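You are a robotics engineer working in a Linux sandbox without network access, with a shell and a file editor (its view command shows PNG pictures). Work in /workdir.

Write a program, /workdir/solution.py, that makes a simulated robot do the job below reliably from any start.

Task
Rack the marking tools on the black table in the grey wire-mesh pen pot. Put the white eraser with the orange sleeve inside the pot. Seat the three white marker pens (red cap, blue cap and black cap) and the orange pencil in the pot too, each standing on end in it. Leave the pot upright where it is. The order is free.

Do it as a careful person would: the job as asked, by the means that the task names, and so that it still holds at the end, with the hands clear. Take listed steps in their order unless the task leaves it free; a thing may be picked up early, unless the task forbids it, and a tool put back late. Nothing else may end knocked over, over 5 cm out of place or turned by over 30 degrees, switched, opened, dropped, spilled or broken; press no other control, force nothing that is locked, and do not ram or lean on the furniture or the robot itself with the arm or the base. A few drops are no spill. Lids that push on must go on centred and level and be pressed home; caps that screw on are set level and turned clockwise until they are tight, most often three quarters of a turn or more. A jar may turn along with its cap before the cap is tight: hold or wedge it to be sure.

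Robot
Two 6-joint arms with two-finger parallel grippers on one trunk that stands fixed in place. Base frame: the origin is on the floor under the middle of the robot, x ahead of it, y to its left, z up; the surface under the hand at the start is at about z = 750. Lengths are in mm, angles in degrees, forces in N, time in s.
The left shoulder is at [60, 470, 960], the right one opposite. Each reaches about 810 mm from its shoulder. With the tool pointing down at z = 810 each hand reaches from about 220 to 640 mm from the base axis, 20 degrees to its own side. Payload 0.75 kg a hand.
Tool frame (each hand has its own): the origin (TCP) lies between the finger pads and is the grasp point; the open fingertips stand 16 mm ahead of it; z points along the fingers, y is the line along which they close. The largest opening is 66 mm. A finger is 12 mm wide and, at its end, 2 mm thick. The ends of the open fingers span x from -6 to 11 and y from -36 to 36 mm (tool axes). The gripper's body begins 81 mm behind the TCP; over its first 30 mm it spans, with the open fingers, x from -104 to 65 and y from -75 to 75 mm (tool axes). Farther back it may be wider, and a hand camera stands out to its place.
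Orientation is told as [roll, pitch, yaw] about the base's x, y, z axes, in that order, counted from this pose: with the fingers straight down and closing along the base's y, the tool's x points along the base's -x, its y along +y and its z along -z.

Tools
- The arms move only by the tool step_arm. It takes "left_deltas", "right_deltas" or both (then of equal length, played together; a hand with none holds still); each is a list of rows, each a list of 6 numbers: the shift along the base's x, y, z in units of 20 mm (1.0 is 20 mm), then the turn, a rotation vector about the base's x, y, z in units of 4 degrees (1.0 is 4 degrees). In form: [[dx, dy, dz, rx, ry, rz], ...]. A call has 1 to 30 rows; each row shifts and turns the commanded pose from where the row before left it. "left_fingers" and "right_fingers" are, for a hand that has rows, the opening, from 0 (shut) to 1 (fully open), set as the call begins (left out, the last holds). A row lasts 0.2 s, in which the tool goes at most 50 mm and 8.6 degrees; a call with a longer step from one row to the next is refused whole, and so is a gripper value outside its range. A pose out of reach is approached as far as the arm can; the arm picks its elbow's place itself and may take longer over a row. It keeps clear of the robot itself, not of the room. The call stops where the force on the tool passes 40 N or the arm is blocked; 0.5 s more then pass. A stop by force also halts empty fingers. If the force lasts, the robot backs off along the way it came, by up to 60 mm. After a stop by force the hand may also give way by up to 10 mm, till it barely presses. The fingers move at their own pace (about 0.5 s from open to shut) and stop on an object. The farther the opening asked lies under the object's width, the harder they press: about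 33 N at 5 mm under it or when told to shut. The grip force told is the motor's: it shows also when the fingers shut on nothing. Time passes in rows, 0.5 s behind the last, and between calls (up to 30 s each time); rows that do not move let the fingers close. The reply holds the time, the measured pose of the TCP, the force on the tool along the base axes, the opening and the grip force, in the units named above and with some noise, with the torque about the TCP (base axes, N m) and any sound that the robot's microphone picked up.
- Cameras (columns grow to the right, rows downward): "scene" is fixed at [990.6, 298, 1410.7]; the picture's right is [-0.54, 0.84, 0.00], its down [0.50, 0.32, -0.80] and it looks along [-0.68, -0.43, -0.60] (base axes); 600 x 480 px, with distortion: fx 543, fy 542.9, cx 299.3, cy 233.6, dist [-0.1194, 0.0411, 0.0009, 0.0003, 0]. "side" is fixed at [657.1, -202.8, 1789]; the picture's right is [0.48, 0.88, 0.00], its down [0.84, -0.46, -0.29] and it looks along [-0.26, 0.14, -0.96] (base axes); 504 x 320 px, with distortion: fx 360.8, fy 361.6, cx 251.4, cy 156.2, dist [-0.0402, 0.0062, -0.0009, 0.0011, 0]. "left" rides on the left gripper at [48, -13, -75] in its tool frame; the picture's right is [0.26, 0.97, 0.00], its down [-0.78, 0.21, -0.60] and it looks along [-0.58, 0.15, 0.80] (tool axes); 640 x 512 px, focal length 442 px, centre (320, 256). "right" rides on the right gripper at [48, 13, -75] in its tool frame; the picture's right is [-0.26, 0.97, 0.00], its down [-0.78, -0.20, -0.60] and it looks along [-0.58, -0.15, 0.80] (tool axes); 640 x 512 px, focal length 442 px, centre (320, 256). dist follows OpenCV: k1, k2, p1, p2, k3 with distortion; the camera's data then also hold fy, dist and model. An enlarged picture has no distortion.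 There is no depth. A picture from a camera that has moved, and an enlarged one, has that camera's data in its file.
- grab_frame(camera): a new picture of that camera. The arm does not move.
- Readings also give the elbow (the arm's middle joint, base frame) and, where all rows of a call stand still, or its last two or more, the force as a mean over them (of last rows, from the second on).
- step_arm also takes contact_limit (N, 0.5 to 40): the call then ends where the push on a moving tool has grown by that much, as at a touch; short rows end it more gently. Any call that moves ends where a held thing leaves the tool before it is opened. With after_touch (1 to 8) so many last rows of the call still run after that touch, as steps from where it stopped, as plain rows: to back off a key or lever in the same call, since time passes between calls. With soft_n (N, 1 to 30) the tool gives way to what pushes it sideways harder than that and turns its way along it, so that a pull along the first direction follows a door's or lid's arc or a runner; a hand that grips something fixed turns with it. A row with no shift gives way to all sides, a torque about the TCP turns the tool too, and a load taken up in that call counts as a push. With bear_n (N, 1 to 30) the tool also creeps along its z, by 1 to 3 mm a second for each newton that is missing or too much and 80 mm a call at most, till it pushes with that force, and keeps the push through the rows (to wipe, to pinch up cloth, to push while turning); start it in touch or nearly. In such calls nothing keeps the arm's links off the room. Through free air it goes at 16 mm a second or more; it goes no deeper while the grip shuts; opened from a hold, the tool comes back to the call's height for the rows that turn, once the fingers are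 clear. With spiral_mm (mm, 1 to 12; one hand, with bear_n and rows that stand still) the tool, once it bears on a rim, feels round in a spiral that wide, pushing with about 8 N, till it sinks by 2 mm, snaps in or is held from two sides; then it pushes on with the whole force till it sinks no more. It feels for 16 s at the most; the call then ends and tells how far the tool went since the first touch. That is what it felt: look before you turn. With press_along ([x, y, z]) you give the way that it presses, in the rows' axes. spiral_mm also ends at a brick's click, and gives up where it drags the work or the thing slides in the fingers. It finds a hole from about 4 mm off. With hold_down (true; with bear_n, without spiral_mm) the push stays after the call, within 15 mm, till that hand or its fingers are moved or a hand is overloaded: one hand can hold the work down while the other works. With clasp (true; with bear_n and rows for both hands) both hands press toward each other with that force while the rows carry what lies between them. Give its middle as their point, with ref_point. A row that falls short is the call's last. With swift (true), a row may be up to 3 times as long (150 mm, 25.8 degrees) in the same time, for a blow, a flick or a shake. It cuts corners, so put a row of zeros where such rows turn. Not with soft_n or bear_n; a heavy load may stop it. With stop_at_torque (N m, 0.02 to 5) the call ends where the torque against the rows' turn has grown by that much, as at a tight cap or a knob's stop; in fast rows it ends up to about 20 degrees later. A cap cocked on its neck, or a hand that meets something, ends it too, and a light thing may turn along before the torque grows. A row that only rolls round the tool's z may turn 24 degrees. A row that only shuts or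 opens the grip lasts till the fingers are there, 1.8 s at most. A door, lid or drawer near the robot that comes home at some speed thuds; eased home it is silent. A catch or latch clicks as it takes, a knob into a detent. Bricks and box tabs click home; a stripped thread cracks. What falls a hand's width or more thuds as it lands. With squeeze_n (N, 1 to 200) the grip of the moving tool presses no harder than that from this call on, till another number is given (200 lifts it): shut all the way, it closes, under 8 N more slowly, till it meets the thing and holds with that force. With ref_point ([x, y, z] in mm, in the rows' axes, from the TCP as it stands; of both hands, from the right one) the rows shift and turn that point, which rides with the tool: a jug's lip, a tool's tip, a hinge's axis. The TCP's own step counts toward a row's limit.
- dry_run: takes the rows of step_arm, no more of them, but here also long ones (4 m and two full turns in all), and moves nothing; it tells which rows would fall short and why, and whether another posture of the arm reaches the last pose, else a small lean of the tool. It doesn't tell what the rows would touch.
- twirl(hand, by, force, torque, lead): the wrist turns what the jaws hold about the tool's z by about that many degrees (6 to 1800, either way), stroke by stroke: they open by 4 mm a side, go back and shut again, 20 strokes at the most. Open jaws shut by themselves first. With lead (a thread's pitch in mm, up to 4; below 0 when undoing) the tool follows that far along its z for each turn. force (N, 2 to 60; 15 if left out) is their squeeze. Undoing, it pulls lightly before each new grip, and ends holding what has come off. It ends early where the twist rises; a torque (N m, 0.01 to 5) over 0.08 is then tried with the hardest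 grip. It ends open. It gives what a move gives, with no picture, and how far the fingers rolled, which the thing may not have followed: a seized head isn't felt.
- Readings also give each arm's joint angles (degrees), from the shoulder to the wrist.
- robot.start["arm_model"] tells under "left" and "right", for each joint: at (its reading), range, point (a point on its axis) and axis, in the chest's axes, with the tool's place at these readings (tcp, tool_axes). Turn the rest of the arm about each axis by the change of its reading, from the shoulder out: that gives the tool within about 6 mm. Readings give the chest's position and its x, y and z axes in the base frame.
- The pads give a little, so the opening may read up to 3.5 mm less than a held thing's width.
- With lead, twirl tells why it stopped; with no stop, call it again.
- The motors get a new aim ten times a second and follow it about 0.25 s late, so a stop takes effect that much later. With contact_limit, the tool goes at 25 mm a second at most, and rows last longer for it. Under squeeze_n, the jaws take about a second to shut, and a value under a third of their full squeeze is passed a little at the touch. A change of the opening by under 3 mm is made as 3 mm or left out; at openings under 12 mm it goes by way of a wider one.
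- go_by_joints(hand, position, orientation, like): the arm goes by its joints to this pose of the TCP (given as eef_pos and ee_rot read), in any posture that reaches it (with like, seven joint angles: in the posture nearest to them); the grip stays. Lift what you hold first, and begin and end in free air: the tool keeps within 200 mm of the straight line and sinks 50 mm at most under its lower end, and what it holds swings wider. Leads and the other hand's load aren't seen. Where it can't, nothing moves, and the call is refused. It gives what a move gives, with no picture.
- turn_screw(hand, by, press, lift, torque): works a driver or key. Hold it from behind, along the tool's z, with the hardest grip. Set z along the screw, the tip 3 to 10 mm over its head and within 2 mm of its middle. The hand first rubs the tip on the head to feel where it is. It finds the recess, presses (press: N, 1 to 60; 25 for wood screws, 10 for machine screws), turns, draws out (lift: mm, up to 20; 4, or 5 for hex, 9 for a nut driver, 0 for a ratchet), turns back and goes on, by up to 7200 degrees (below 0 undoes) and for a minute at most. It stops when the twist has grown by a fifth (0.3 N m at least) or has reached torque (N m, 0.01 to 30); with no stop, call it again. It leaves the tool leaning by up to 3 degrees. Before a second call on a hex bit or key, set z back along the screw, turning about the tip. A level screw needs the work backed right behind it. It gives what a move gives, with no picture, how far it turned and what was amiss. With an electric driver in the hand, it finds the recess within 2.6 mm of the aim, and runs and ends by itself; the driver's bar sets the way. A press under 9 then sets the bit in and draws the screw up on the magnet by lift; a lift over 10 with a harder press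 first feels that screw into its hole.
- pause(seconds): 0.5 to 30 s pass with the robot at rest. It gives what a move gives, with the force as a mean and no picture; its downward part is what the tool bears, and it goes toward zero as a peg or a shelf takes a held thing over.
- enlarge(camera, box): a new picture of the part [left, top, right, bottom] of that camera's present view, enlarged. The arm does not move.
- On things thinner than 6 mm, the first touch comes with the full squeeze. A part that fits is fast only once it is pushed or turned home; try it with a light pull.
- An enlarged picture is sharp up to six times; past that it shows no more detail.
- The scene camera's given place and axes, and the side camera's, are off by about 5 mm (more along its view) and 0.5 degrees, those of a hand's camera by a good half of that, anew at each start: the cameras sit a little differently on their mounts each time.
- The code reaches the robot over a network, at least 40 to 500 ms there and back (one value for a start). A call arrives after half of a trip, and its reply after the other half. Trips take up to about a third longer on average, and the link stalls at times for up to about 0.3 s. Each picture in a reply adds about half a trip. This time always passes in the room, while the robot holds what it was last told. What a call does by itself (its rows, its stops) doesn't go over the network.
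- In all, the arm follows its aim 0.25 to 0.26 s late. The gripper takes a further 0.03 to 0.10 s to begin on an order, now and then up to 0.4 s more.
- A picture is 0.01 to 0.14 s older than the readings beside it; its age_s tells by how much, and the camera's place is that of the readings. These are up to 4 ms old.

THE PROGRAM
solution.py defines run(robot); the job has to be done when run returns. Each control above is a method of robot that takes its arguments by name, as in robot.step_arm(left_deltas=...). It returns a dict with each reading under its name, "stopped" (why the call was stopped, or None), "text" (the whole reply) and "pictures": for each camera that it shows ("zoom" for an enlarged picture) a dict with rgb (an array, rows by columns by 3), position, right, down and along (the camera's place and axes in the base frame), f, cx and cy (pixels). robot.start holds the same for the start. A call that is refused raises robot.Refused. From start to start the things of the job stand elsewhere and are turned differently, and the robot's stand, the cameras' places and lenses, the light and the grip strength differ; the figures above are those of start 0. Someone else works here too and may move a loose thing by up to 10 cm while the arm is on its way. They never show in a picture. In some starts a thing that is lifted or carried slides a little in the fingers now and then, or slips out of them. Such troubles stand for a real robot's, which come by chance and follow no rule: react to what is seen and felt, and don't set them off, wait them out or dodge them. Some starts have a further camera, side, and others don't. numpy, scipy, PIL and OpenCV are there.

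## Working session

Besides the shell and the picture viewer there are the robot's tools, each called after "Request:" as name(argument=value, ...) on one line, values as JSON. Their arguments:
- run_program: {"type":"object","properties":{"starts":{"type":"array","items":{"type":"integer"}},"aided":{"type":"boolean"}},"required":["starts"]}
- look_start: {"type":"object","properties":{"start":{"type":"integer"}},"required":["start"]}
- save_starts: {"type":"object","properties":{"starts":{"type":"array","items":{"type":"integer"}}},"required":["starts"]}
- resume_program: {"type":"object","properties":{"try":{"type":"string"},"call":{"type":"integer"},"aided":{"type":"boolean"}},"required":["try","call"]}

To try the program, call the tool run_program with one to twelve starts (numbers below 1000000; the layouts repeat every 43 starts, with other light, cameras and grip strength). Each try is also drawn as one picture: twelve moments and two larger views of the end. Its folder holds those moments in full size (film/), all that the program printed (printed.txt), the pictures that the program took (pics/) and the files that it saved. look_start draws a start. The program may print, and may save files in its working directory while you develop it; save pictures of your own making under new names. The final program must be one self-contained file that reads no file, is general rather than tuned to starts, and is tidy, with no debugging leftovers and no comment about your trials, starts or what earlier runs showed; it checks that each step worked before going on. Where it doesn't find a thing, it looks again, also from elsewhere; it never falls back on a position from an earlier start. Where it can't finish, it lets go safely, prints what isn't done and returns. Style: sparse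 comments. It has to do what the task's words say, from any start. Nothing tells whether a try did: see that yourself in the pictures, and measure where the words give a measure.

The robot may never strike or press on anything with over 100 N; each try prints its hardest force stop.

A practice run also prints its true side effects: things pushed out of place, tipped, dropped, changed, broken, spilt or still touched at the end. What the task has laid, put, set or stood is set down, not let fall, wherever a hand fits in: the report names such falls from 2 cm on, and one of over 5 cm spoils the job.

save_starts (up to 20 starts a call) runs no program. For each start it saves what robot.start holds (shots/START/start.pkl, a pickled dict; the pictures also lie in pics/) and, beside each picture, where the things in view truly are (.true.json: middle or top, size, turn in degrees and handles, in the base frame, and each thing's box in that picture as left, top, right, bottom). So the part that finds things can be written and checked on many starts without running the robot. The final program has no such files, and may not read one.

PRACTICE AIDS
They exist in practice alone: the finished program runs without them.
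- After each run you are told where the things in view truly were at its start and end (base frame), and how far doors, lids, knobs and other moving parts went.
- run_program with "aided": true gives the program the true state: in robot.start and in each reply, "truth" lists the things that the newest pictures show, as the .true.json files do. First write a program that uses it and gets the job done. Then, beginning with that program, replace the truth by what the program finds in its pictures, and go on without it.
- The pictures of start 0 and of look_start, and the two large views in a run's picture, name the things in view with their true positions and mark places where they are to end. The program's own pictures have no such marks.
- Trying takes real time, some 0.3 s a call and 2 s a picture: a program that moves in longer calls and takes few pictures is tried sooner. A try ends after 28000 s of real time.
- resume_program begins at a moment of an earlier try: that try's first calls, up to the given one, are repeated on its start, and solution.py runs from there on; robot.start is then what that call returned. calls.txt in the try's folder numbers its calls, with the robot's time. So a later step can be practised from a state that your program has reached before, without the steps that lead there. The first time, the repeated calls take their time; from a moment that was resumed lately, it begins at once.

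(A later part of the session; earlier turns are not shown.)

```bash
cd /workdir/dev && cat e_kin.py g_arm.py; cat t82.py t83.py
```

```text
# ---------------------------------------------------------------- arm geometry

UPPER, FORE, HAND, BEND = 305.9, 300.0, 199.7, rad(11.25)
SIDE = {"left": 1, "right": -1}
SHOULDER = {hand: vec(60, 470 * side, 960) for hand, side in SIDE.items()}
LEAST = np.radians([-170, -98, 39, -168, 16, -168])
MOST = np.radians([170, 68.5, 165, 168, 121, 168])
EASY = np.radians([10, 10, 20, 25, 20, 25])


def chain(hand, q):
    """Elbow, wrist and tool pose."""
    waist = rot_z(q[0])
    elbow = SHOULDER[hand] + UPPER * (waist @ rot_y(q[1] + BEND)[:, 2])
    fore = waist @ rot_y(q[1] + q[2])
    wrist = elbow + FORE * fore[:, 2]
    R = fore @ rot_z(q[3]) @ rot_y(q[4]) @ rot_z(q[5])
    return elbow, wrist, Pose(wrist + HAND * R[:, 2], R)


def solve(hand, tool):
    x, y, z = tool.p - HAND * tool.R[:, 2] - SHOULDER[hand]
    d = math.sqrt(x * x + y * y + z * z)
    if not 60 < d < UPPER + FORE:
        return None
    waist, line = math.atan2(y, x), math.atan2(math.hypot(x, y), z)
    above = math.acos((UPPER ** 2 + d * d - FORE ** 2) / (2 * UPPER * d))
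    below = math.acos((FORE ** 2 + d * d - UPPER ** 2) / (2 * FORE * d))
    M = (rot_z(waist) @ rot_y(line + below)).T @ tool.R
    return vec(waist, line - above - BEND, above + below + BEND, math.atan2(M[1, 2], M[0, 2]),
               math.atan2(math.hypot(M[0, 2], M[1, 2]), M[2, 2]), math.atan2(M[2, 1], -M[2, 0]))


def awkwardness(q):
    """Grows near the joints' limits, a stretched elbow and a straight wrist."""
    room = -1 if q is None else np.minimum(q - LEAST, MOST - q)
    return math.inf if np.min(room) < 0 else float((np.maximum(1 - room / EASY, 0) ** 2).sum())


def loads(q):
    """The levers by which gravity bends each joint."""
    sp, cp = math.sin(q[1] + q[2]), math.cos(q[1] + q[2])
    s4, c4, s5, c5 = math.sin(q[3]), math.cos(q[3]), math.sin(q[4]), math.cos(q[4])
    shoulder = 0.95 * math.sin(q[1] + BEND) + 0.7 * sp + 0.4 * (cp * c4 * s5 + sp * c5)
    return vec(0, shoulder, sp, -sp * s4 * s5, cp * s5 + c4 * sp * c5, 0)


def pointing(azimuth, tilt):
    return rot_z(azimuth) @ rot_y(-tilt) @ DOWN


def finger_points(opening):
    z = vec(16, 11, 6, 1, -4, -9, -14, -20, -26, -33, -42, -50, -58)
    x0, x1, y0, y1 = (np.interp(-z, -FINGER[:, 0], FINGER[:, k]) for k in range(1, 5))
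    return np.vstack([np.c_[x, side * (opening / 2 + y), z, 0 * z]
                      for side in (-1, 1) for x in (x0, (x0 + x1) / 2, x1) for y in (y0, y1)])


def finger_balls(opening):
    return np.array([(2, side * (opening / 2 + y), z, r) for side in (-1, 1)
                     for y, z, r in ((2, 10, 7), (6, -4, 12), (13, -24, 19), (17, -48, 27))])


def body_balls(hand):
    rail = [(0, y, -88, 23) for y in np.linspace(-60, 60, 7)]
    return np.array(rail + [(50, -13 * SIDE[hand], -79, 15), (-52, 0, -112, 30), (-80, 0, -112, 32),
                            (0, 0, -125, 40), (0, 0, -160, 42), (0, 0, -200, 50)])


def link_balls(hand, q):
    elbow, wrist, _ = chain(hand, q)
    t = np.linspace(0, 0.86, 7)[:, None]
    return np.c_[elbow + t * (wrist - elbow), np.full(len(t), 40)]


def arm_balls(hand, q, tool, opening):
    """The whole arm, as it stands in the cameras' way."""
    upper = SHOULDER[hand] + np.linspace(0, UPPER, 9)[:, None] * (rot_z(q[0]) @ rot_y(q[1])[:, 2])
    gripper = placed(np.vstack([finger_balls(opening), body_balls(hand)]), tool)
    return np.vstack([np.c_[upper, np.linspace(35, 65, 9)], link_balls(hand, q), gripper])


# ---------------------------------------------------------------- moving

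SAG = np.radians([0, 1.05, 0.38, 0.43, 0.13, 0])
PLAY, PLAY_UNDER_LOAD = np.radians([0.14, 0.36, 0.37, 0.14, 0.17, 0.15]), np.radians([0, 0.59, 0, 0, 0, 0])
FULL_OPENING = 66.0
BEARING = 11.5


class Setback(Exception):
    pass


def eased(count):
    t = np.arange(1, count + 1) / count
    return t * t * (3 - 2 * t)


def between(start, goal, lift, t):
    """A way between two postures, on which the shoulder rises by lift."""
    return start + t * t * (3 - 2 * t) * (goal - start) - vec(0, lift * math.sin(math.pi * t), 0, 0, 0, 0)


class Arms:
    """Drives the arms by their joints, allowing for their sag and for the friction that makes them lag."""

    def __init__(self, robot, belief):
        self.robot, self.belief = robot, belief
        self.read, self.opening, self.borne, self.adrift = {}, {}, {}, set(HANDS)
        self.trim = {hand: np.zeros(6) for hand in HANDS}
        self.note(robot.start)
        self.command = {hand: chain(hand, q - SAG * loads(q))[2] for hand, q in belief.q.items()}
        for hand in HANDS:
            belief.mount[hand] = self.read[hand].inv() @ View(robot.start["pictures"][hand], hand).told

    def note(self, reply):
        for hand in HANDS:
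            R = Rotation.from_euler("xyz", reply[hand + "_ee_rot"], degrees=True).as_matrix() @ DOWN
            self.read[hand], self.opening[hand] = Pose(reply[hand + "_eef_pos"], R), reply[hand + "_gripper_width"]
            self.borne[hand] = reply[hand + "_ft_force"][2]
            self.belief.arm_at(hand, self.read[hand])

    def jump(self, hand, q):
        """A free move by the robot's own planner, after which the commanded pose is known exactly."""
        tool, side = chain(hand, q)[2], -SIDE[hand]
        like = np.degrees([side * q[0], q[1], 0, q[2], side * q[3], q[4], side * q[5]])
        angles = Rotation.from_matrix(tool.R @ DOWN).as_euler("xyz", degrees=True)
        reply = self.robot.go_by_joints(hand=hand, position=tool.p.tolist(), orientation=angles.tolist(),
                                        like=like.tolist())
        self.note(reply)
        self.command[hand] = self.read[hand] if reply["stopped"] else tool
        if not reply["stopped"]:
            self.adrift.discard(hand)

    def send(self, hand, tools, opening=None):
        """Plays commanded poses; returns why the arm stopped, if it did."""
        rows, last = [], self.command[hand]
        for tool in tools:
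            d = tool.minus(last)
            parts = int(max(norm(d[:3]) / 48, norm(d[3:]) / rad(8.4))) + 1
            rows += [(np.r_[d[:3] / 20, np.degrees(d[3:]) / 4] / parts).tolist()] * parts
            last = tool
        fingers = {} if opening is None else {hand + "_fingers": min(opening / FULL_OPENING, 1.0)}
        for first in range(0, len(rows), 30):
            reply = self.robot.step_arm(**{hand + "_deltas": rows[first:first + 30]}, **fingers)
            self.note(reply)
            if reply["stopped"] or "out of reach" in reply["text"]:
                self.adrift.add(hand)
            if reply["stopped"]:
                self.command[hand] = self.read[hand]
                return reply["stopped"]
        self.command[hand] = last
        return None

    def follow(self, hand, path, opening=None):
        """Takes the joints along these readings, and trims later commands by how far they fall short."""
        q, aim, trim = self.belief.q[hand], solve(hand, self.command[hand]), self.trim[hand]
        lead = np.zeros(6) if aim is None else aim - q + SAG * loads(q) - trim
        tools = []
        for goal in path:
            play = PLAY + PLAY_UNDER_LOAD * np.abs(loads(goal))
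            lead, q = np.clip(np.clip(lead, -play, play) + 15 * (goal - q), -play, play), goal
            tools.append(chain(hand, q - SAG * loads(q) + trim + lead)[2])
        stopped = self.send(hand, tools, opening)
        if not stopped:
            short = np.clip(q - self.belief.q[hand], -rad(0.8), rad(0.8))
            self.trim[hand] = np.clip(trim + 0.25 * short, -rad(1.5), rad(1.5))
        return stopped

    def swing(self, hand, goal, lift, slowness=1.0, opening=None):
        """Moves through the joints' own space; returns why it stopped, if it did."""
        q = self.belief.q[hand]
        tools = [chain(hand, between(q, goal, lift, t))[2] for t in np.linspace(0, 1, 9)]
        steps = np.array([b.minus(a) for a, b in zip(tools, tools[1:])])
        size = np.maximum(norm(steps[:, :3], axis=1) / 26, norm(steps[:, 3:], axis=1) / rad(5.5)).sum()
        return self.follow(hand, [between(q, goal, lift, t) for t in eased(int(slowness * size) + 3)], opening)

    def line(self, hand, goal, pace=12.0):
        """Moves the tool straight to a true pose; returns why it stopped, if it did."""
        start = self.belief.tool(hand)
        d = goal.minus(start)
        count = int(max(norm(d[:3]), 150 * norm(d[3:])) / pace) + 2
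        path = [self.belief.joints(hand, start.toward(goal, t)) for t in eased(count)]
        if any(q is None for q in path):
            raise Setback(f"the {hand} arm can't go straight there")
        return self.follow(hand, path)

    def go(self, hand, goal, within=4.0, points=((0, 0, 10),), pace=12.0):
        """Moves straight and corrects until these points of the tool frame are near their goals; returns the miss."""
        miss = math.inf
        for attempt in range(5):
            stopped = self.line(hand, goal, pace / (1 + attempt))
            if stopped and "force" not in stopped:
                raise Setback(f"the {hand} arm stopped: {stopped}")
            off = self.belief.tool(hand)(points) - goal(points)
            before, miss = miss, norm(off * (1, 1, 0.6), axis=1).max()
            high = off[:, 2].min()
            held_up = high > 3 and self.borne[hand] > BEARING or high > 7 and attempt > 1 and miss > 0.7 * before
            if miss < within or held_up and not stopped:
                break
        return miss

    def touch_down(self, hand, goal):
        """Sinks the last millimetres in small steps, until the table bears the fingers, and then eases off."""
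        self.line(hand, goal.moved(3.5 * UP), 3)
        touch = max(10, self.borne[hand] + 3.5)
        for height in (1.5, -0.5, -2.5, -4.5):
            before = self.command[hand]
            if self.belief.tool(hand).p[2] < goal.p[2] - 2 or self.line(hand, goal.moved(height * UP), 3):
                break
            if self.borne[hand] > touch:
                self.send(hand, [before])
                break

    def rest(self, hand):
        self.send(hand, [self.command[hand]] * 4)

    def grip(self, hand, opening):
        """A stop by force halts the fingers too, so the order is then given again."""
        for _ in range(3):
            if not self.send(hand, [self.command[hand]] * 4, opening):
                break
        return self.opening[hand]
exec(open('load.py').read())
def world(things,racked=()):
    B=Belief()
    for h in HANDS: B.q[h]=np.radians([8*SIDE[h],-25,128,0,77,0])
    for n,(x,y,a) in things.items(): B.put(n,lying(n,x,y,rad(a)),on_table(n,1,1))
    E=Dummy(); E.belief=B; E.racked=list(racked); E.fixed={}
    v=Dummy(); v.told=Pose((990,298,1410)); E.fixed={'scene':v}
    pts=np.stack(np.meshgrid(*(c+np.arange(-int(h/CELL),int(h/CELL)+1)*CELL for c,h in zip(AREA_MIDDLE,AREA_HALF))),-1)
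    E.bare=Margin((pts[...,0]<620)&(pts[...,0]>200)&(pts[...,1]<480)); E.clear=Margin(np.ones(pts.shape[:2],bool))
    return E
if __name__=='__main__':
    E=world({'pot':(495,148,0),'eraser':(580,76,99),'red marker':(489,313,-102),'blue marker':(269,292,55),'black marker':(411,-161,17),'pencil':(314,-15,87)})
    P=Planner(E,'eraser',[],False); B=E.belief
    t=time.time(); print(P.grasp([],0),time.time()-t)
    pose=B.pose('eraser'); rows=[]
    leans,skews=({s*a for a in A for s in(1,-1)} for A in ((0,6,12,16,20,25),(0,10,20,30,38,45,52)))
    for end,tilt,inset,rolled,lean,skew in itertools.product((1,-1),(-8,0,8,16,24,32,40,45,49,52,56,60,65),(31,11.3),(False,True),leans,skews):
        g=side_grasp('eraser',pose,0,'lay',end,tilt,inset,rolled,lean,skew)
        for h in HANDS:
            T=g.tool(pose); qs=[B.joints(h,T.moved(r*UP)) for r in (0,25,60)]
            if any(q is None for q in qs): continue
            lim=min(np.degrees(np.minimum(q-LEAST,MOST-q)).min() for q in qs)
            if lim<-12: continue
            tips=P.room.gap(placed(finger_points(g.opening),T),table=False)
            body=P.room.gap(np.vstack([placed(body_balls(h),T),link_balls(h,qs[0])]))
            rows.append((h,end,tilt,inset,rolled,lean,skew,round(g.cost,1),round(g.opening),round(lim,1),round(tips,1),round(body,1),np.degrees(qs[0]).round().tolist()))
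    for h in HANDS:
        R=[r for r in rows if r[0]==h]; print(h,len(R))
        for r in sorted([r for r in R if r[7]<9],key=lambda r:-min(r[9]*2,r[11]-6))[:14]: print('  ',*r)
        print('  any:')
        for r in sorted(R,key=lambda r:-min(r[9]*2,r[11]-6))[:6]: print('  ',*r)
__name__='x'
exec(open('t82.py').read())
E=world({'pot':(495,148,0),'eraser':(580,76,99),'red marker':(489,313,-102),'blue marker':(269,292,55),'black marker':(411,-161,17),'pencil':(314,-15,87)})
P=Planner(E,'eraser',[],False); B=E.belief
pose=B.pose('eraser'); rows=[]
leans,skews=({s*a for a in A for s in(1,-1)} for A in ((0,6,12,16),(0,10,20,30,38,45)))
for end,tilt,inset,rolled,lean,skew in itertools.product((1,-1),(0,8,16,20,24,28,32,40,45,49,52,56),(31,42,51,56),(False,True),leans,skews):
    g=side_grasp('eraser',pose,0,'lay',end,tilt,inset,rolled,lean,skew)
    if g.cost>9: continue
    for h in HANDS:
        T=g.tool(pose); qs=[B.joints(h,T.moved(r*UP)) for r in (0,25,60)]
        if any(q is None for q in qs): continue
        lim=min(np.degrees(np.minimum(q-LEAST,MOST-q)).min() for q in qs)
        if lim<-2: continue
        tips=P.room.gap(placed(finger_points(g.opening),T),table=False)
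        gaps=[P.room.gap(b[None]) for b in placed(body_balls(h),T)]
        body=min(gaps)
        rows.append((h,end,tilt,inset,rolled,lean,skew,round(g.cost,1),round(g.opening),round(lim,1),round(tips,1),round(body,1),int(np.argmin(gaps)),np.degrees(qs[0]).round().tolist()))
for inset in (31,42,51,56):
    for r in sorted([r for r in rows if r[3]==inset],key=lambda r:-min(r[9]*3+3,r[11]-6))[:8]: print('  ',*r)
    print()
```

```bash
cd /workdir/dev && cat a_geom.py f_belief.py; ls ../runs | tail -14; ls ../shots | wc -l
```

```text
"""Racks the eraser, the three markers and the pencil in the pen pot.

Things are found by fitting their outlines to the pictures, and the same fits tell how the soft arms truly stand.
Each thing is taken by one end, turned upright and lowered along a free line to the pot's floor."""

import copy
import itertools
import math

import cv2
import numpy as np
from scipy.spatial.distance import cdist
from scipy.spatial.transform import Rotation

TABLE = 750.0
UP = np.array([0.0, 0.0, 1.0])
DOWN = np.diag([-1.0, 1.0, -1.0])
HANDS = ("left", "right")
rad = math.radians
norm = np.linalg.norm


def vec(*values):
    return np.array(values, float)


def unit(v):
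    return v / (norm(v, axis=-1, keepdims=True) + 1e-12)


def rot_y(a):
    c, s = math.cos(a), math.sin(a)
    return np.array([[c, 0, s], [0, 1, 0], [-s, 0, c]])


def rot_z(a):
    c, s = math.cos(a), math.sin(a)
    return np.array([[c, -s, 0], [s, c, 0], [0, 0, 1]])


def rot_of(v):
    return cv2.Rodrigues(np.asarray(v, float))[0]


def turn_of(R):
    v = vec(R[2, 1] - R[1, 2], R[0, 2] - R[2, 0], R[1, 0] - R[0, 1]) / 2
    s, c = math.sqrt(v @ v), (R[0, 0] + R[1, 1] + R[2, 2] - 1) / 2
    return v * math.atan2(s, c) / max(s, 1e-15) if c > -0.9 else Rotation.from_matrix(R).as_rotvec()


def turn_between(a, b):
    axis = np.cross(a, b)
    return unit(axis) * math.atan2(norm(axis), a @ b)


def heading(v):
    return math.atan2(v[1], v[0])


def bearing(a):
    return vec(math.cos(a), math.sin(a), 0)


def grid(reach, step):
    t = np.arange(-round(reach / step), round(reach / step) + 1) * step
    return np.stack(np.meshgrid(t, t), -1).reshape(-1, 2)


def spread(*values):
    """The covariance of a pose from its standard deviations in mm and degrees."""
    return np.diag(np.maximum(np.r_[values[:3], np.radians(values[3:])], 1e-4) ** 2)


class Pose:
    def __init__(self, p=(0, 0, 0), R=None):
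        self.p = np.array(p, float)
        self.R = np.eye(3) if R is None else R

    def __matmul__(self, other):
        return Pose(self.p + self.R @ other.p, self.R @ other.R)

    def __call__(self, points):
        return np.asarray(points, float) @ self.R.T + self.p

    def inv(self):
        return Pose(-self.R.T @ self.p, self.R.T)

    def moved(self, shift, turn=None):
        return Pose(self.p + shift, self.R if turn is None else rot_of(turn) @ self.R)

    def minus(self, other):
        return np.r_[self.p - other.p, turn_of(self.R @ other.R.T)]

    def toward(self, other, share):
        d = other.minus(self) * share
        return self.moved(d[:3], d[3:])


def differs(a, b, shift, degrees):
    d = a.minus(b)
    return norm(d[:3]) > shift or norm(d[3:]) > rad(degrees)


# ---------------------------------------------------------------- what is known

# Joint offsets, base shift, give of the joints under load, and the camera's seat on the hand.
ARM_DOUBT = np.r_[np.radians([0.7, 0.6, 0.6, 2.4, 2.4, 2.4]), 7, 7, 4, np.radians([0, 0.3, 0.3, 0.2, 0.2, 0]),
                  2.2, 2.2, 3.5, np.radians([0.25] * 3)]
ARM_FLEX = np.radians([0, 0, 0, 0.2, 0.15, 0])
ARM_SLACK = spread(0.8, 0.8, 1.0, 0.2, 0.2, 0.15)
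CAMERA_DOUBT = spread(8, 8, 8, 0.7, 0.7, 0.7)


def on_table(name, reach, turn):
    return spread(reach, reach, 0.2, 0.1, 0.1, 0 if name == "pot" else turn)


class Belief:
    """One Gaussian over the errors of arms and cameras and over the poses of the things."""

    def __init__(self):
        sizes = {hand: len(ARM_DOUBT) for hand in HANDS}
        sizes.update(dict.fromkeys([hand + " slack" for hand in HANDS] + ["scene", "side"] + list(SHAPES), 6))
        ends = np.cumsum(list(sizes.values()))
        self.slot = {key: np.arange(end - size, end) for (key, size), end in zip(sizes.items(), ends)}
        self.x, self.P = np.zeros(ends[-1]), np.zeros((ends[-1],) * 2)
        self.base, self.holder, self.q, self.mount = {}, {}, {}, {}
        self.forget_arms()
        for camera in ("scene", "side"):
            self.reset(camera, CAMERA_DOUBT)

    def forget_arms(self):
        for hand in HANDS:
            self.reset(hand, np.diag(ARM_DOUBT ** 2))
            self.reset(hand + " slack", ARM_SLACK)

    def reset(self, key, cov):
        k = self.slot[key]
        self.x[k], self.P[k], self.P[:, k] = 0, 0, 0
        self.P[np.ix_(k, k)] = cov

    def loosen(self, key, cov):
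        self.P[np.ix_(self.slot[key], self.slot[key])] += cov

    def arm_at(self, hand, reading):
        q = solve(hand, reading)
        if q is None:
            return
        keep = math.exp(-norm(q - self.q.get(hand, q)) / rad(40))
        k = self.slot[hand + " slack"]
        self.x[k] *= keep
        self.P[k] *= keep
        self.P[:, k] *= keep
        self.loosen(hand + " slack", (1 - keep ** 2) * ARM_SLACK)
        self.q[hand] = q

    def put(self, name, pose, cov, hand=None):
        """Starts a thing afresh: in the room, or in the tool frame of a hand."""
        self.base[name], self.holder[name] = pose, hand
        self.reset(name, cov)

    def drop(self, name):
        self.base.pop(name, None)
        self.holder.pop(name, None)

    def bend(self, hand, q, x):
        k = x[self.slot[hand]]
        return k[:6] + (ARM_FLEX + k[9:15]) * loads(q)

    def tool(self, hand, x=None, q=None):
        """Where the tool truly is at these joint readings."""
        x, q = self.x if x is None else x, self.q[hand] if q is None else q
        slack = x[self.slot[hand + " slack"]]
        return chain(hand, q + self.bend(hand, q, x))[2].moved(x[self.slot[hand][6:9]] + slack[:3], slack[3:])

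    def joints(self, hand, tool):
        """The joint readings at which the tool is truly there."""
        slack = self.x[self.slot[hand + " slack"]]
        q = solve(hand, tool.moved(-self.x[self.slot[hand][6:9]] - slack[:3], -slack[3:]))
        return None if q is None else q - self.bend(hand, q, self.x)

    def camera(self, view, x=None):
        x = self.x if x is None else x
        error = x[self.slot[view.camera][-6:]]
        if view.camera not in HANDS:
            return view.told.moved(error[:3], error[3:])
        return self.tool(view.camera, x) @ self.mount[view.camera] @ Pose(error[:3], rot_of(error[3:]))

    def own_pose(self, name, x=None):
        d = (self.x if x is None else x)[self.slot[name]]
        return self.base[name].moved(d[:3], d[3:])

    def pose(self, name, x=None):
        hand = self.holder[name]
        return self.tool(hand, x) @ self.own_pose(name, x) if hand else self.own_pose(name, x)

    def balls(self, skip=()):
        return {name: placed(SHAPES[name].balls, self.pose(name)) for name in self.base
                if name != "pot" and name not in skip}

    def apparent(self, view, names):
        """The slots that bear on these things in this view, and their poses in it as those change."""
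        carriers = {view.camera} | {self.holder[name] for name in names if self.holder[name]}
        keys = sorted(carriers) + [hand + " slack" for hand in HANDS if hand in carriers] + list(names)
        k = np.concatenate([self.slot[key] for key in keys])
        k = k[np.diag(self.P)[k] > 0]

        def place(d):
            x = self.x.copy()
            x[k] += d
            back = view.pose @ self.camera(view, x).inv()
            return [back @ self.pose(name, x) for name in names]

        return k, place

    def doubt(self, view, name):
        """The covariance of a thing's pose as this view would show it."""
        k, place = self.apparent(view, [name])
        here = place(np.zeros(len(k)))[0]
        J = np.array([place(1e-4 * e)[0].minus(here) for e in np.eye(len(k))]).T / 1e-4
        return J @ self.P[np.ix_(k, k)] @ J.T

    def learn(self, view, found, limit=40):
        """Takes in the things found in a view, unless they strain what is known or don't fit together."""
        k, place = self.apparent(view, list(found))
        before = self.P[np.ix_(k, k)]
        d, after, strain = fit([(view, name) for name in found], place, before, (3, 4, 2.5), list(found.values()))
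        spoilt = (Trace(view, name, fitted).match() < Trace(view, name, pose).match() - 0.5
                  for (name, pose), fitted in zip(found.items(), place(d)))
        if strain > limit or any(spoilt):
            return False
        scale = np.sqrt(np.diag(before))
        gain = np.linalg.solve(before / np.outer(scale, scale), self.P[k] / scale[:, None]).T / scale
        self.x += gain @ d
        self.P -= gain @ (before - after) @ gain.T
        self.P = (self.P + self.P.T) / 2
        view.pose = self.camera(view)
        return True
037_start91959
037_start943481
038_start30
038_start31
038_start32
038_start33
038_start34
038_start35
038_start36
038_start37
038_start38
038_start39
038_start40
038_start41
50
```

```bash
cd /workdir/dev && ls ../shots | tr '\n' ' '; echo; ls ../shots/34/ ../shots/34/pics 2>/dev/null; cat ../shots/34/pics/*scene*.true.json | head -60; cat load.py; cat c_model.py | sed -n 1,140p
```

```text
0 1 10 11 12 13 14 15 16 17 18 19 2 20 21 22 23 24 25 26 27 28 29 3 4 43 4310 4311 4312 4313 4314 44 45 46 47 48 49 5 50 51 52 6 7 8 860015 860016 860017 860018 860019 9 
import glob as _g
for _f in sorted(_g.glob('/workdir/dev/[a-k]_*.py'))+['/workdir/dev/dv.py']: exec(compile(open(_f).read(),_f,'exec'))
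cv2.setNumThreads(1)


# ---------------------------------------------------------------- shapes
# An outline is a table of rows: point, tangent, outward direction, layer, weight, ridge width.

def outline_rows(points, tangent, outward, layer, weight=1.0, ridge=0.0):
    rows = np.empty((len(points), 12))
    rows[:, :3], rows[:, 3:6], rows[:, 6:9] = points, tangent, outward
    rows[:, 9:] = layer, weight, ridge
    return rows


class Rod:
    """Round about its x axis. Sides are (from, to, radii, layer), rings (place, radius, way, layer, is an end)."""

    def __init__(self, length, radius, sides, rings):
        self.length, self.radius, self.sides, self.rings = length, radius, sides, rings
        self.rest, self.half = radius, vec(length / 2, radius, radius)
        x = np.linspace(-1, 1, int(length / max(radius, 5)) + 1) * (length / 2 - 0.7 * radius)
        self.balls = np.c_[x, 0 * x, 0 * x, 0 * x + radius]

    def outline(self, eye):
        x = vec(1, 0, 0)
        away = max(math.hypot(eye[1], eye[2]), self.radius + 1)
        front = unit(vec(0, eye[1], eye[2]))
        side = np.cross(x, front)
        out = []
        for s0, s1, r0, r1, layer in self.sides:
            t = np.linspace(0, 1, max(2, int((s1 - s0) / 4)))[:, None]
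            s, r = s0 + (s1 - s0) * t, r0 + (r1 - r0) * t
            for sign in (-1, 1):
                n = sign * side * np.sqrt(1 - (r / away) ** 2) + front * r / away
                tangent = x + n * (r1 - r0) / (s1 - s0)
                out.append(outline_rows(s * x + r * n, tangent, n, layer, 0.4 if layer == DARK else 1))
        for s, r, way, layer, end in self.rings:
            faces_eye = end and (eye[0] - s) * way > 0
            limit = 0.75 * math.acos(r / away * (-1 if faces_eye else 1))
            a = np.linspace(-limit, limit, 7 if r > 5 else 3)[:, None]
            n = (-front if faces_eye else front) * np.cos(a) + side * np.sin(a)
            out.append(outline_rows(s * x + r * n, np.cross(x, n), way * x, layer, 0.4 if layer == DARK else 1))
        return np.vstack(out)


def marker(colour):
    sides = [(-57, 16, 8.55, 8.55, WHITE), (24, 61, 8.9, 8.9, colour), (-66, -61, 8.55, 8.55, colour)]
    rings = [(-59.5, 8.55, -1, WHITE, False), (18.5, 8.55, 1, WHITE, False),
             (-67.5, 8.4, -1, colour, True), (67.3, 7.2, 1, colour, True)]
    if colour != DARK:
        rings.append((21.2, 8.9, -1, colour, False))
    return Rod(135, 9, sides, rings)


def pencil():
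    sides = [(-45, 44, 3.75, 3.75, ORANGE), (49, 57, 2.9, 1.5, GREY), (-62.5, -59.5, 3.2, 3.2, GREY)]
    rings = [(-47.5, 3.7, -1, ORANGE, False), (-64, 2.4, -1, GREY, True), (60, 0.9, 1, GREY, False)]
    return Rod(128, 3.6, sides, rings)


class Eraser:
    length, radius, rest, half = 62, 11, 6, vec(31, 11, 6)
    balls = np.array([(x, y, 0, 6.5) for x in np.linspace(-26, 26, 9) for y in (-5.5, 0, 5.5)])

    # Boxes: from, to, half width, half height, layer, and the ends that belong to them.
    parts = ((-30.3, 7.3, 11.2, 6.1, ORANGE, ()),
             (7.3, 30.8, 10.6, 5.6, WHITE, (1,)),
             (-30.8, -30.3, 10.6, 5.6, WHITE, (-1,)))

    def __init__(self):
        self.edges = []
        for x0, x1, hy, hz, layer, capped in self.parts:
            mid, half, axes = vec((x0 + x1) / 2, 0, 0), vec((x1 - x0) / 2, hy, hz), np.eye(3)
            for k, a, b in itertools.product(np.flatnonzero(half > 2), (-1, 1), (-1, 1)):
                faces = axes[(k + 1) % 3] * a, axes[(k + 2) % 3] * b
                t = np.linspace(-1, 1, int(half[k] / 1.7))[:, None] * (half[k] - 2)
                points = mid + sum(faces) * half + t * axes[k]
                shown = [n[0] in capped if n[0] else half[0] > 2 for n in faces]
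                rows = [outline_rows(points, axes[k], n, layer) for n in faces[::-1]]
                self.edges.append((points[0], faces, shown, rows))

    def outline(self, eye):
        out = []
        for point, faces, shown, rows in self.edges:
            seen = [show and (eye - point) @ n > 0 for n, show in zip(faces, shown)]
            if seen[0] != seen[1]:
                out.append(rows[int(seen[1])])
        return np.vstack(out or rows)


class Pot:
    radius, inner, bore, height, floor, rest = 41, 37.5, 35.5, 98, 4, 0
    balls = np.array([(*(39.3 * bearing(rad(a))[:2]), z, 2) for a in range(0, 360, 20) for z in (0, 97)])

    def outline(self, eye):
        a = np.linspace(0, 2 * math.pi, 60, endpoint=False)
        n = np.c_[np.cos(a), np.sin(a), 0 * a]
        tangent = np.cross(UP, n)
        return np.vstack([outline_rows(39.3 * n + 97.6 * UP, tangent, n, GREY, 1, 3.0),
                          outline_rows(40.7 * n + 10.8 * UP, tangent, n, GREY, 0.7)])


CAPS = {"red marker": RED, "blue marker": BLUE, "black marker": DARK}
SHAPES = {"pot": Pot(), "eraser": Eraser(), "pencil": pencil(), **{name: marker(cap) for name, cap in CAPS.items()}}
TOOLS = [name for name in SHAPES if name != "pot"]
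POT = SHAPES["pot"]
NO_BALL = vec(0, 0, 0, 1)


def placed(balls, pose):
    return np.c_[pose(balls[:, :3]), balls[:, 3]]


def depths(balls, others):
    """How deep each of these balls lies in any of the others."""
    return (balls[:, 3:] + others[:, 3] - cdist(balls[:, :3], others[:, :3])).max(1)


def lying(name, x, y, yaw):
    return Pose((x, y, TABLE + SHAPES[name].rest), rot_z(yaw))


def resting(name, pose):
    """The nearest pose in which a thing rests on the table."""
    if name != "eraser" and on_end(pose):
        return pose.moved(UP * (TABLE - ends(name, pose)[0][2]))
    if name != "eraser":
        return lying(name, *pose.p[:2], heading(pose.R[:, 0]))
    k = np.argmax(np.abs(pose.R[2]))
    R = rot_of(turn_between(pose.R[:, k] * np.sign(pose.R[2, k]), UP)) @ pose.R
    return Pose((*pose.p[:2], TABLE + Eraser.half[k]), R)


def on_end(pose):
    return abs(pose.R[2, 0]) > 0.7


def ends(name, pose):
    """The lower and the upper end of a thing."""
    half = pose.R[:, 0] * math.copysign(SHAPES[name].length / 2, pose.R[2, 0])
    return pose.p - half, pose.p + half
cat: '../shots/34/pics/*scene*.true.json': No such file or directory
```

```bash
cd /workdir/dev && cat h_eyes.py
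```

```text
# ---------------------------------------------------------------- looking

ENOUGH = {"pot": 0.2, "eraser": 0.5, "pencil": 0.42, "red marker": 0.42, "blue marker": 0.42, "black marker": 0.33}
FAVOUR, SEEN_IN_POT = 0.12, 0.25
LOOK_ALIKES = ("eraser", "black marker")
HELD = spread(3, 0.5, 3, 1, 4, 1)
LOOSE = spread(3, 3, 2, 4, 4, 4)
FLOOR = TABLE + POT.floor
PINCH = vec(2, 0, 10)


def tinted(view, pose):
    """Whether there is colour on what looks like the black marker, or just past its butt."""
    for x in ((28, 60), (-50, -10), (-101, -69)):
        part = strip(view, pose, *x, vec(-3, 0, 3))
        if part is not None:
            r, g, b = part.mean((0, 1))
            if max(r - max(g, b), b - r) > 0.3 * (part.mean() + 25):
                return True
    return False


def runs_on_white(view, name, pose):
    """Whether the white of a marker's barrel goes on over its cap or past its butt."""
    surface = pose.moved(8 * unit(np.cross(pose.R[:, 0], np.cross(view.pose.p - pose.p, pose.R[:, 0]))))
    parts = [strip(view, surface, *x, vec(-4, 0, 4), name) for x in ((-50, 10), (30, 58), (-66.5, -62.5), (-90, -74))]
    barrel, cap, butt, beyond = (math.nan if part is None else np.median(part.min(2)) for part in parts)
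    return cap > (0.75 if name == "black marker" else 0.87) * barrel or butt > 0.75 * barrel and beyond > 0.75 * barrel


def mere_glare(view, pose):
    """Whether what looks like the black marker lies in a white patch and lacks its dark ends."""
    trace = Trace(view, "black marker", pose)
    votes, seen = trace.votes()
    barrel, dark = (trace.layer == WHITE) & (view.shows(trace.uv) * trace.weight > 0.5), trace.layer == DARK
    return (seen[barrel] == 0).sum() > 0.4 * barrel.sum() and votes[dark] @ seen[dark] <= 0.35 * seen[dark].sum()


def widest(cov):
    return math.sqrt(np.linalg.eigvalsh(cov[:3, :3])[-1])


def inside(name, pose, pot, margin=0.0):
    balls = placed(SHAPES[name].balls, pose)
    low = balls[balls[:, 2] < TABLE + POT.height]
    return len(low) > 0 and (norm(low[:, :2] - pot[:2], axis=1) + low[:, 3]).max() < POT.inner + margin


def pen_guesses(name, pose, pot):
    """Ways in which a pen may have come to stand in the pot."""
    room, (foot, top) = POT.inner - SHAPES[name].radius, ends(name, pose)
    flips = (1,) if on_end(pose) and inside(name, pose, pot, 6) else (1, -1)
    fine, coarse = (spots[norm(spots, axis=1) < room + 1] for spots in (grid(35, 3.5), grid(32, 8)))
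    rim = [room * bearing(a)[:2] for a in np.radians(np.arange(0, 360, 10))]
    lines = [(a, a) for a in fine] + [((foot - pot)[:2], b) for b in fine] + [(a, b) for a in coarse for b in rim]
    for a, b in lines:
        way = unit(vec(*(b - a), POT.height - POT.floor))
        middle = vec(*(pot[:2] + a), FLOOR + 1) + way * SHAPES[name].length / 2
        for flip in flips:
            yield Pose(middle, rot_of(turn_between(top - foot, way)) @ pose.R @ np.diag([flip, flip, 1]))


def upright_guesses(name, about, pot):
    """Ways in which a fallen pen may have come to stand on the table, by itself or against the pot."""
    shape = SHAPES[name]
    for foot in grid(92, 4) + about[:2]:
        gap = norm(pot[:2] - foot) - POT.radius - shape.radius
        leaning = vec(*(gap * unit(pot[:2] - foot)), POT.height)
        ways = [unit(way) for way in (UP, leaning) if gap > 0 and norm(way) < shape.length]
        for way, flip in itertools.product(ways, (1, -1)):
            yield Pose(vec(*foot, TABLE) + way * shape.length / 2, rot_of(turn_between(vec(flip, 0, 0), way)))


def eraser_guesses(pot):
    """Ways in which the eraser may stand, lean or lie in the pot."""
    chance = np.random.default_rng(0)
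    for _ in range(4500):
        pitch = chance.choice([0, math.pi / 2, -math.pi / 2, chance.uniform(-1.4, 1.4), chance.uniform(-1.4, 1.4)])
        R = rot_z(chance.uniform(0, 2 * math.pi)) @ rot_y(pitch) @ rot_of((chance.choice([0, 0, math.pi / 2]), 0, 0))
        spot = (POT.inner - 8 - 14 * math.cos(pitch)) * chance.uniform(-1, 1, 2)
        pose = Pose((*(pot[:2] + spot), FLOOR + np.abs(R[2]) @ Eraser.half), R)
        if inside("eraser", pose, pot, -1):
            yield pose


class Eyes:
    def __init__(self, robot, belief, arms):
        self.robot, self.belief, self.arms = robot, belief, arms
        pictures = robot.start["pictures"]
        self.fixed = {camera: View(pictures[camera], camera) for camera in ("scene", "side") if camera in pictures}
        self.racked, self.facing, self.backgrounds, self.discovered = [], {}, {}, {}
        self.ruled_out, self.sightings = ({name: [] for name in SHAPES} for _ in range(2))
        self.bare = self.clear = None

    def view(self, camera, about=None, reach=0):
        """A new picture, if asked enlarged about a point; None where that point is out of the picture."""
        if about is None:
            picture = self.robot.grab_frame(camera=camera)["pictures"][camera]
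        else:
            wide = self.fixed[camera]
            wide.pose = self.belief.camera(wide)
            uv, half = wide.pixels(about), max(reach * wide.scale(about), 20)
            if np.any(uv < 0) or np.any(uv > wide.size):
                return None
            box = np.r_[np.maximum(uv - half, 0), np.minimum(uv + half, wide.size - 1)]
            picture = self.robot.enlarge(camera=camera, box=[int(v) for v in box])["pictures"]["zoom"]
        view = View(picture, camera)
        if camera in HANDS:
            self.belief.arm_at(camera, view.told @ self.belief.mount[camera].inv())
        self.furnish(view)
        if camera in HANDS:
            hide_fingers(view, self.belief.tool(camera), self.arms.opening[camera])
        return view

    def views(self, about, reach, *hands):
        views = [self.view(hand) for hand in hands] + [self.view(camera, about, reach) for camera in self.fixed]
        return [view for view in views if view]

    def furnish(self, *views):
        belief = self.belief
        for view in views:
            view.pose, view.blockers = belief.camera(view), belief.balls()
            for hand in HANDS:
                if hand != view.camera:
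                    view.blockers[hand] = arm_balls(hand, belief.q[hand], belief.tool(hand), self.arms.opening[hand])

    def parking(self, hand):
        """The resting posture in which an arm hides the least of the table from the fixed cameras."""
        spots = np.array([(x, y, TABLE) for x in range(240, 721, 30) for y in range(-440, 441, 40)])
        options = []
        for waist in np.radians([8, 35, 55]) * SIDE[hand]:
            tool = Pose(SHOULDER[hand] + 220 * bearing(waist) + 30 * UP, pointing(waist, 0))
            q = solve(hand, tool)
            balls = arm_balls(hand, q, tool, FULL_OPENING) + (0, 0, 0, 20)
            hidden = sum(behind(view.told.p, spots, balls).mean() for view in self.fixed.values())
            options.append((hidden + abs(waist) / 50, q))
        return min(options, key=lambda entry: entry[0])[1]

    def plausible(self, view, name, match, pose):
        if match < ENOUGH[name] or name == "black marker" and (tinted(view, pose) or mere_glare(view, pose)):
            return False
        if name in CAPS and runs_on_white(view, name, pose):
            return False
        if name == "pot":
            return True
        own = placed(SHAPES[name].balls, pose)
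        if any(np.mean(depths(own, balls) > 5) > 0.5 for balls in self.belief.balls([name]).values()):
            return False
        return "pot" not in self.belief.base or norm((pose.p - self.belief.pose("pot").p)[:2]) > 40

    def locate(self, view, name, reach=0):
        """The pose in which the view shows a thing, or None; reach widens the search on the table."""
        expected, cov = self.belief.pose(name), self.belief.doubt(view, name)
        sigma, sight = widest(cov), Trace(view, name, expected).in_sight()
        if sight < (0.3 if sigma < 8 else 0.15) and not reach:
            return None
        fixed_in_place, options = self.belief.holder[name] or name in self.racked, []
        leeway = 2 * cov + spread(1, 1, 0.5, 0.3, 0.3, 0.5)
        if fixed_in_place or sigma < 8:
            pose = refine([view], name, expected, leeway, 2 * sigma + 2)
            options.append((Trace(view, name, pose).match(), pose))
        if fixed_in_place:
            return options[0][1] if options[0][0] > 0.33 else None
        if on_end(expected):
            if not options or options[0][0] < 0.35:
                guesses = [expected.moved((*shift, 0)) for shift in sorted(grid(min(3 * sigma + 6, 45), 3), key=norm)]
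                options = [pursue([view], name, guesses, spread(3, 3, 2, 1, 1, 4))]
            if options[0][0] > (0.35 if sigma < 8 else 0.45):
                return options[0][1]
        if options and options[0][0] > ENOUGH[name] + 0.25:
            return options[0][1]
        doubt = min(math.sqrt(cov[2, 2]), 8)
        if options:
            options = [(match + FAVOUR, pose) for match, pose in options]
            match, pose = slide(view, name, expected, doubt)
            options.append((match + FAVOUR / 2, pose))
            if name == "eraser" and not on_end(expected):
                options.append(settle(view, name, twin(name, expected), doubt))
        if sight > 0.7 or sigma >= 8 or reach or name == "pot":
            options += search(view, [name], expected.p, min(3 * sigma + 12, 90) + reach, doubt, 2)[name]

        def merit(option):
            shown = Trace(view, name, option[1]).in_sight()
            return option[0] + 0.3 * shown + 0.7 * min(shown, sight)

        options = [option for option in options if self.plausible(view, name, *option)]
        return max(options, key=merit)[1] if options else None

    def turn_about(self, view, name, pose):
        """Weighs up which way round the pencil or the black marker lies, and returns its pose in the view."""
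        known = self.belief.pose(name)
        if pose.R[:, 0] @ known.R[:, 0] < 0:
            pose = twin(name, pose)
        evidence = right_way_round(view, name, pose) * min(view.scale(pose.p), 1.5)
        self.facing[name] = self.facing.get(name, 0) + float(np.clip(evidence, -3, 3))
        if self.facing[name] < 0:
            self.facing[name] *= -1
            self.belief.put(name, twin(name, known), on_table(name, 30, 15))
            pose = twin(name, pose)
        return settle(view, name, pose, 2)[1]

    def has_moved(self, view, name, pose):
        cov = self.belief.doubt(view, name)
        floor = 1.5 + 0.3 * math.sqrt(np.diag(cov)[:3].max())
        k = [0, 1] if name == "pot" else [0, 1, 5]
        miss = pose.minus(self.belief.pose(name))
        strain = miss[k] @ np.linalg.solve((cov + spread(floor, floor, 0, 0, 0, 2))[np.ix_(k, k)], miss[k])
        return strain > 16 or name == "eraser" and norm(miss[3:5]) > 0.7

    def far_fetched(self, view, name, pose):
        """Whether a find is too weak, or too far off, to trust while the view is uncertain itself."""
        if widest(self.belief.doubt(view, name)) < 8:
            return False
        if name == "pot":
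            return view.camera in HANDS and Trace(view, name, pose).match() < 0.35
        return norm(pose.p - self.belief.pose(name).p) > 30 and self.has_moved(view, name, pose)

    def lay(self, name, pose, reach=40):
        if name == "pot" and name in self.belief.base:
            shift = (pose.p - self.belief.pose(name).p) * (1, 1, 0)
            for other in self.racked:
                self.belief.put(other, self.belief.pose(other).moved(shift), LOOSE)
        self.belief.put(name, resting(name, pose), on_table(name, reach, reach / 2))

    def observe(self, view, names=None, hunt=None):
        """Learns from a view and returns the things that it confirms; the small eraser is sought last."""
        belief, found = self.belief, {}
        names = names or [name for name in belief.base if name not in self.racked]
        if "eraser" in names and len(names) > 1 and not belief.holder["eraser"]:
            others = [name for name in names if name != "eraser"]
            return self.observe(view, others, hunt) | self.observe(view, ["eraser"], hunt)
        self.furnish(view)
        for name in names:
            pose = self.locate(view, name, 120 if name == hunt else 0)
            if pose is None:
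                continue
            if not belief.holder[name] and name not in self.racked:
                if name != hunt and self.far_fetched(view, name, pose):
                    continue
                if name in ("pencil", "black marker") and not on_end(pose):
                    pose = self.turn_about(view, name, pose)
                if self.has_moved(view, name, pose):
                    self.lay(name, pose)
            found[name] = pose
        if not found or belief.learn(view, found):
            return set(found)
        weakest_first = sorted(found, key=lambda name: Trace(view, name, found[name]).match())
        for left_out in weakest_first if len(found) > 1 else ():
            rest = {name: pose for name, pose in found.items() if name != left_out}
            if belief.learn(view, rest, 25):
                return set(rest)
        return set()

    def shapes(self, names):
        return [placed(SHAPES[name].balls, self.belief.pose(name)) for name in names]

    def remember(self, view):
        self.backgrounds[view.camera] = view.without(self.shapes(self.belief.base))

    def mistaken(self, view, name, match, pose):
        """Whether a find has been ruled out, or was there already while the real thing lay elsewhere."""
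        if any(norm(pose.p - place) < 25 for place in self.ruled_out[name]):
            return True
        background = self.backgrounds.get(view.camera)
        if not background or not self.sightings[name]:
            return False
        background.pose = self.belief.camera(background)
        return Trace(background, name, pose).match() > 0.6 * match

    def candidates(self, view, names, *area):
        """For each name, the places where the view shows such a thing, apart from the things already known."""
        view = view.without(self.shapes(name for name in self.belief.base if name != "pot" or self.racked))
        return {name: [(match, pose) for match, pose in options
                       if self.plausible(view, name, match, pose) and not self.mistaken(view, name, match, pose)]
                for name, options in search(view, names, *area).items()}

    def discover(self, views, names, *area):
        """Searches views for things whose places aren't known; last for those that others are easily taken for."""
        found = {}
        for late in (None, *LOOK_ALIKES):
            group = [name for name in names if (name if name in LOOK_ALIKES else None) == late]
            finds = [(*options[0], view, name) for view in views
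                     for name, options in self.candidates(view, group, *area).items() if options]
            for _, pose, view, name in sorted(finds, key=lambda find: -find[0]):
                if name not in found:
                    found[name], self.facing[name], self.discovered[name] = (view, pose), 0.3, pose.p
                    self.lay(name, pose)
        for view in views:
            own = {name: pose for name, (source, pose) in found.items() if source is view}
            if own:
                self.belief.learn(view, own)

    def discover_upright(self, views, name, about):
        self.furnish(*views)

        def allowed(option):
            return all(norm(option.p - place) > 25 for place in self.ruled_out[name])

        guesses = list(upright_guesses(name, about, self.belief.pose("pot").p))
        score, pose = pursue(views, name, guesses, spread(3, 3, 1, 3, 3, 0), allowed)
        if score > 0.45:
            self.belief.put(name, pose, spread(3, 3, 1, 2, 2, 0))

    def strays(self, view):
        """The things counted as racked that this view shows on the table."""
        return [name for name, options in self.candidates(view, self.racked).items()
                if options and options[0][0] > ENOUGH[name] + 0.1]

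    def lose(self, name, for_good=False):
        """Forgets a thing's place, and shuns it if told to or if the thing was never seen there from near."""
        if for_good:
            self.sightings[name].clear()
        last = self.belief.pose(name).p
        for place in (last, self.discovered.pop(name, last)):
            if all(norm(place - other) > 25 for other in self.sightings[name]):
                self.ruled_out[name].append(place)
        self.belief.drop(name)

    def map_table(self, view):
        bare, littered = clutter_of(view, self.shapes(self.belief.base))
        self.bare, self.clear = Margin(bare), Margin(~littered)

    def confirm(self, hand, name):
        """False if a camera has the thing's place in sight, yet none finds it there."""
        in_sight = False
        for camera in [hand, *self.fixed]:
            view = self.view(camera, None if camera == hand else self.belief.pose(name).p, 120)
            if view and name in self.observe(view):
                return True
            in_sight |= bool(view) and Trace(view, name, self.belief.pose(name)).in_sight() > 0.4
        return not in_sight

    def check_grip(self, views, name):
        """Finds how a held thing sits in the fingers, however it may have slid; returns all that the views confirm."""
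        belief = self.belief
        hand = belief.holder[name]
        tool, grip = belief.tool(hand), belief.own_pose(name)
        self.furnish(*views)

        def allowed(option):
            end_on = norm(option.inv()(views[0].pose.p)[1:]) < SHAPES[name].radius + 3 and name != "eraser"
            return not end_on and abs(option.inv()(tool(PINCH))[0]) < SHAPES[name].length / 2 + 4

        def guesses(turns, slides):
            options = [tool @ Pose(PINCH, rot_y(rad(turn))) @ Pose(-PINCH) @ grip @ Pose((slide, 0, 0))
                       for turn in turns for slide in slides]
            return [tool @ grip, *filter(allowed, options)]

        def merit(option):
            leap = norm(option.p - before.p) / 25 + norm(turn_between(option.R[:, 0], before.R[:, 0])) / rad(12)
            return support(views, name, option) - min(leap, 0.8 + 0.25 * leap)

        axes = np.kron(np.eye(2), tool.R)
        cov = axes @ (HELD + spread(0, 1, 0, 0, 0, 0)) @ axes.T
        before = refine(views, name, tool @ grip, cov)
        near, far = guesses(range(-14, 15, 2), range(-6, 7, 3)), guesses(range(-44, 45, 2), range(-24, 25, 6))
        pose = max([before] + [pursue(views, name, options, cov, allowed)[1] for options in (near, far)], key=merit)
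        belief.put(name, squared(tool.inv() @ pose) if agreement(views, name, pose) > 0.3 else grip, HELD, hand)
        return set().union(*(self.observe(view) for view in views))

    def foot_doubt(self, name):
        """How far off the free end of a held thing may be, in the direction in which it can swing."""
        grip, k = self.belief.own_pose(name), self.belief.slot[name]
        foot, back = foot_of(name, grip)
        swing = np.cross(back, (0, 1, 0))
        lever = np.r_[swing, np.cross(foot - grip.p, swing)]
        return math.sqrt(lever @ self.belief.P[np.ix_(k, k)] @ lever)

    def see_pot(self, views):
        """Whether the views show the pot, where it was or else nearby."""
        in_place = [self.observe(view, ["pot"]) for view in views]
        return any(in_place) or any(self.observe(view, ["pot"], "pot") for view in views)

    def check_racked(self, views, name, afresh=False):
        """Finds how a thing stands in the pot and returns how well it is seen there; it seldom moves once seen."""
        belief = self.belief
        pose, pot = belief.pose(name), belief.pose("pot").p
        others = np.vstack([*self.shapes(other for other in self.racked if other != name), NO_BALL])

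        def allowed(option):
            return inside(name, option, pot, 4) and depths(placed(SHAPES[name].balls, option), others).max() < 6

        self.furnish(*views)
        score, found = pursue(views, name, [pose], LOOSE, allowed)
        if afresh or score < 0.4:
            guesses = eraser_guesses(pot) if name == "eraser" else pen_guesses(name, pose, pot)
            elsewhere = pursue(views, name, [pose, *filter(allowed, guesses)], LOOSE, allowed)
            if afresh or support(views, name, elsewhere[1]) > support(views, name, found) + 2.3:
                score, found = elsewhere
        if score > SEEN_IN_POT:
            belief.put(name, found, spread(1.5, 1.5, 1.5, 2, 2, 2))
        return score
```

Request:
save_starts(starts=[30,31,32,33,34,35,36,37,38,39,40,41])

```text
shots/30: start.pkl, pics/000_scene.true.json, pics/000_right.true.json, pics/000_left.true.json, pics/000_side.true.json
shots/31: start.pkl, pics/000_scene.true.json, pics/000_right.true.json, pics/000_left.true.json, pics/000_side.true.json
shots/32: start.pkl, pics/000_scene.true.json, pics/000_right.true.json, pics/000_left.true.json, pics/000_side.true.json
shots/33: start.pkl, pics/000_scene.true.json, pics/000_right.true.json, pics/000_left.true.json, pics/000_side.true.json
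shots/34: start.pkl, pics/000_scene.true.json, pics/000_right.true.json, pics/000_left.true.json, pics/000_side.true.json
shots/35: start.pkl, pics/000_scene.true.json, pics/000_right.true.json, pics/000_left.true.json, pics/000_side.true.json
shots/36: start.pkl, pics/000_scene.true.json, pics/000_right.true.json, pics/000_left.true.json, pics/000_side.true.json
shots/37: start.pkl, pics/000_scene.true.json, pics/000_right.true.json, pics/000_left.true.json, pics/000_side.true.json
shots/38: start.pkl, pics/000_scene.true.json, pics/000_right.true.json, pics/000_left.true.json, pics/000_side.true.json
shots/39: start.pkl, pics/000_scene.true.json, pics/000_right.true.json, pics/000_left.true.json, pics/000_side.true.json
shots/40: start.pkl, pics/000_scene.true.json, pics/000_right.true.json, pics/000_left.true.json, pics/000_side.true.json
shots/41: start.pkl, pics/000_scene.true.json, pics/000_right.true.json, pics/000_left.true.json, pics/000_side.true.json
```

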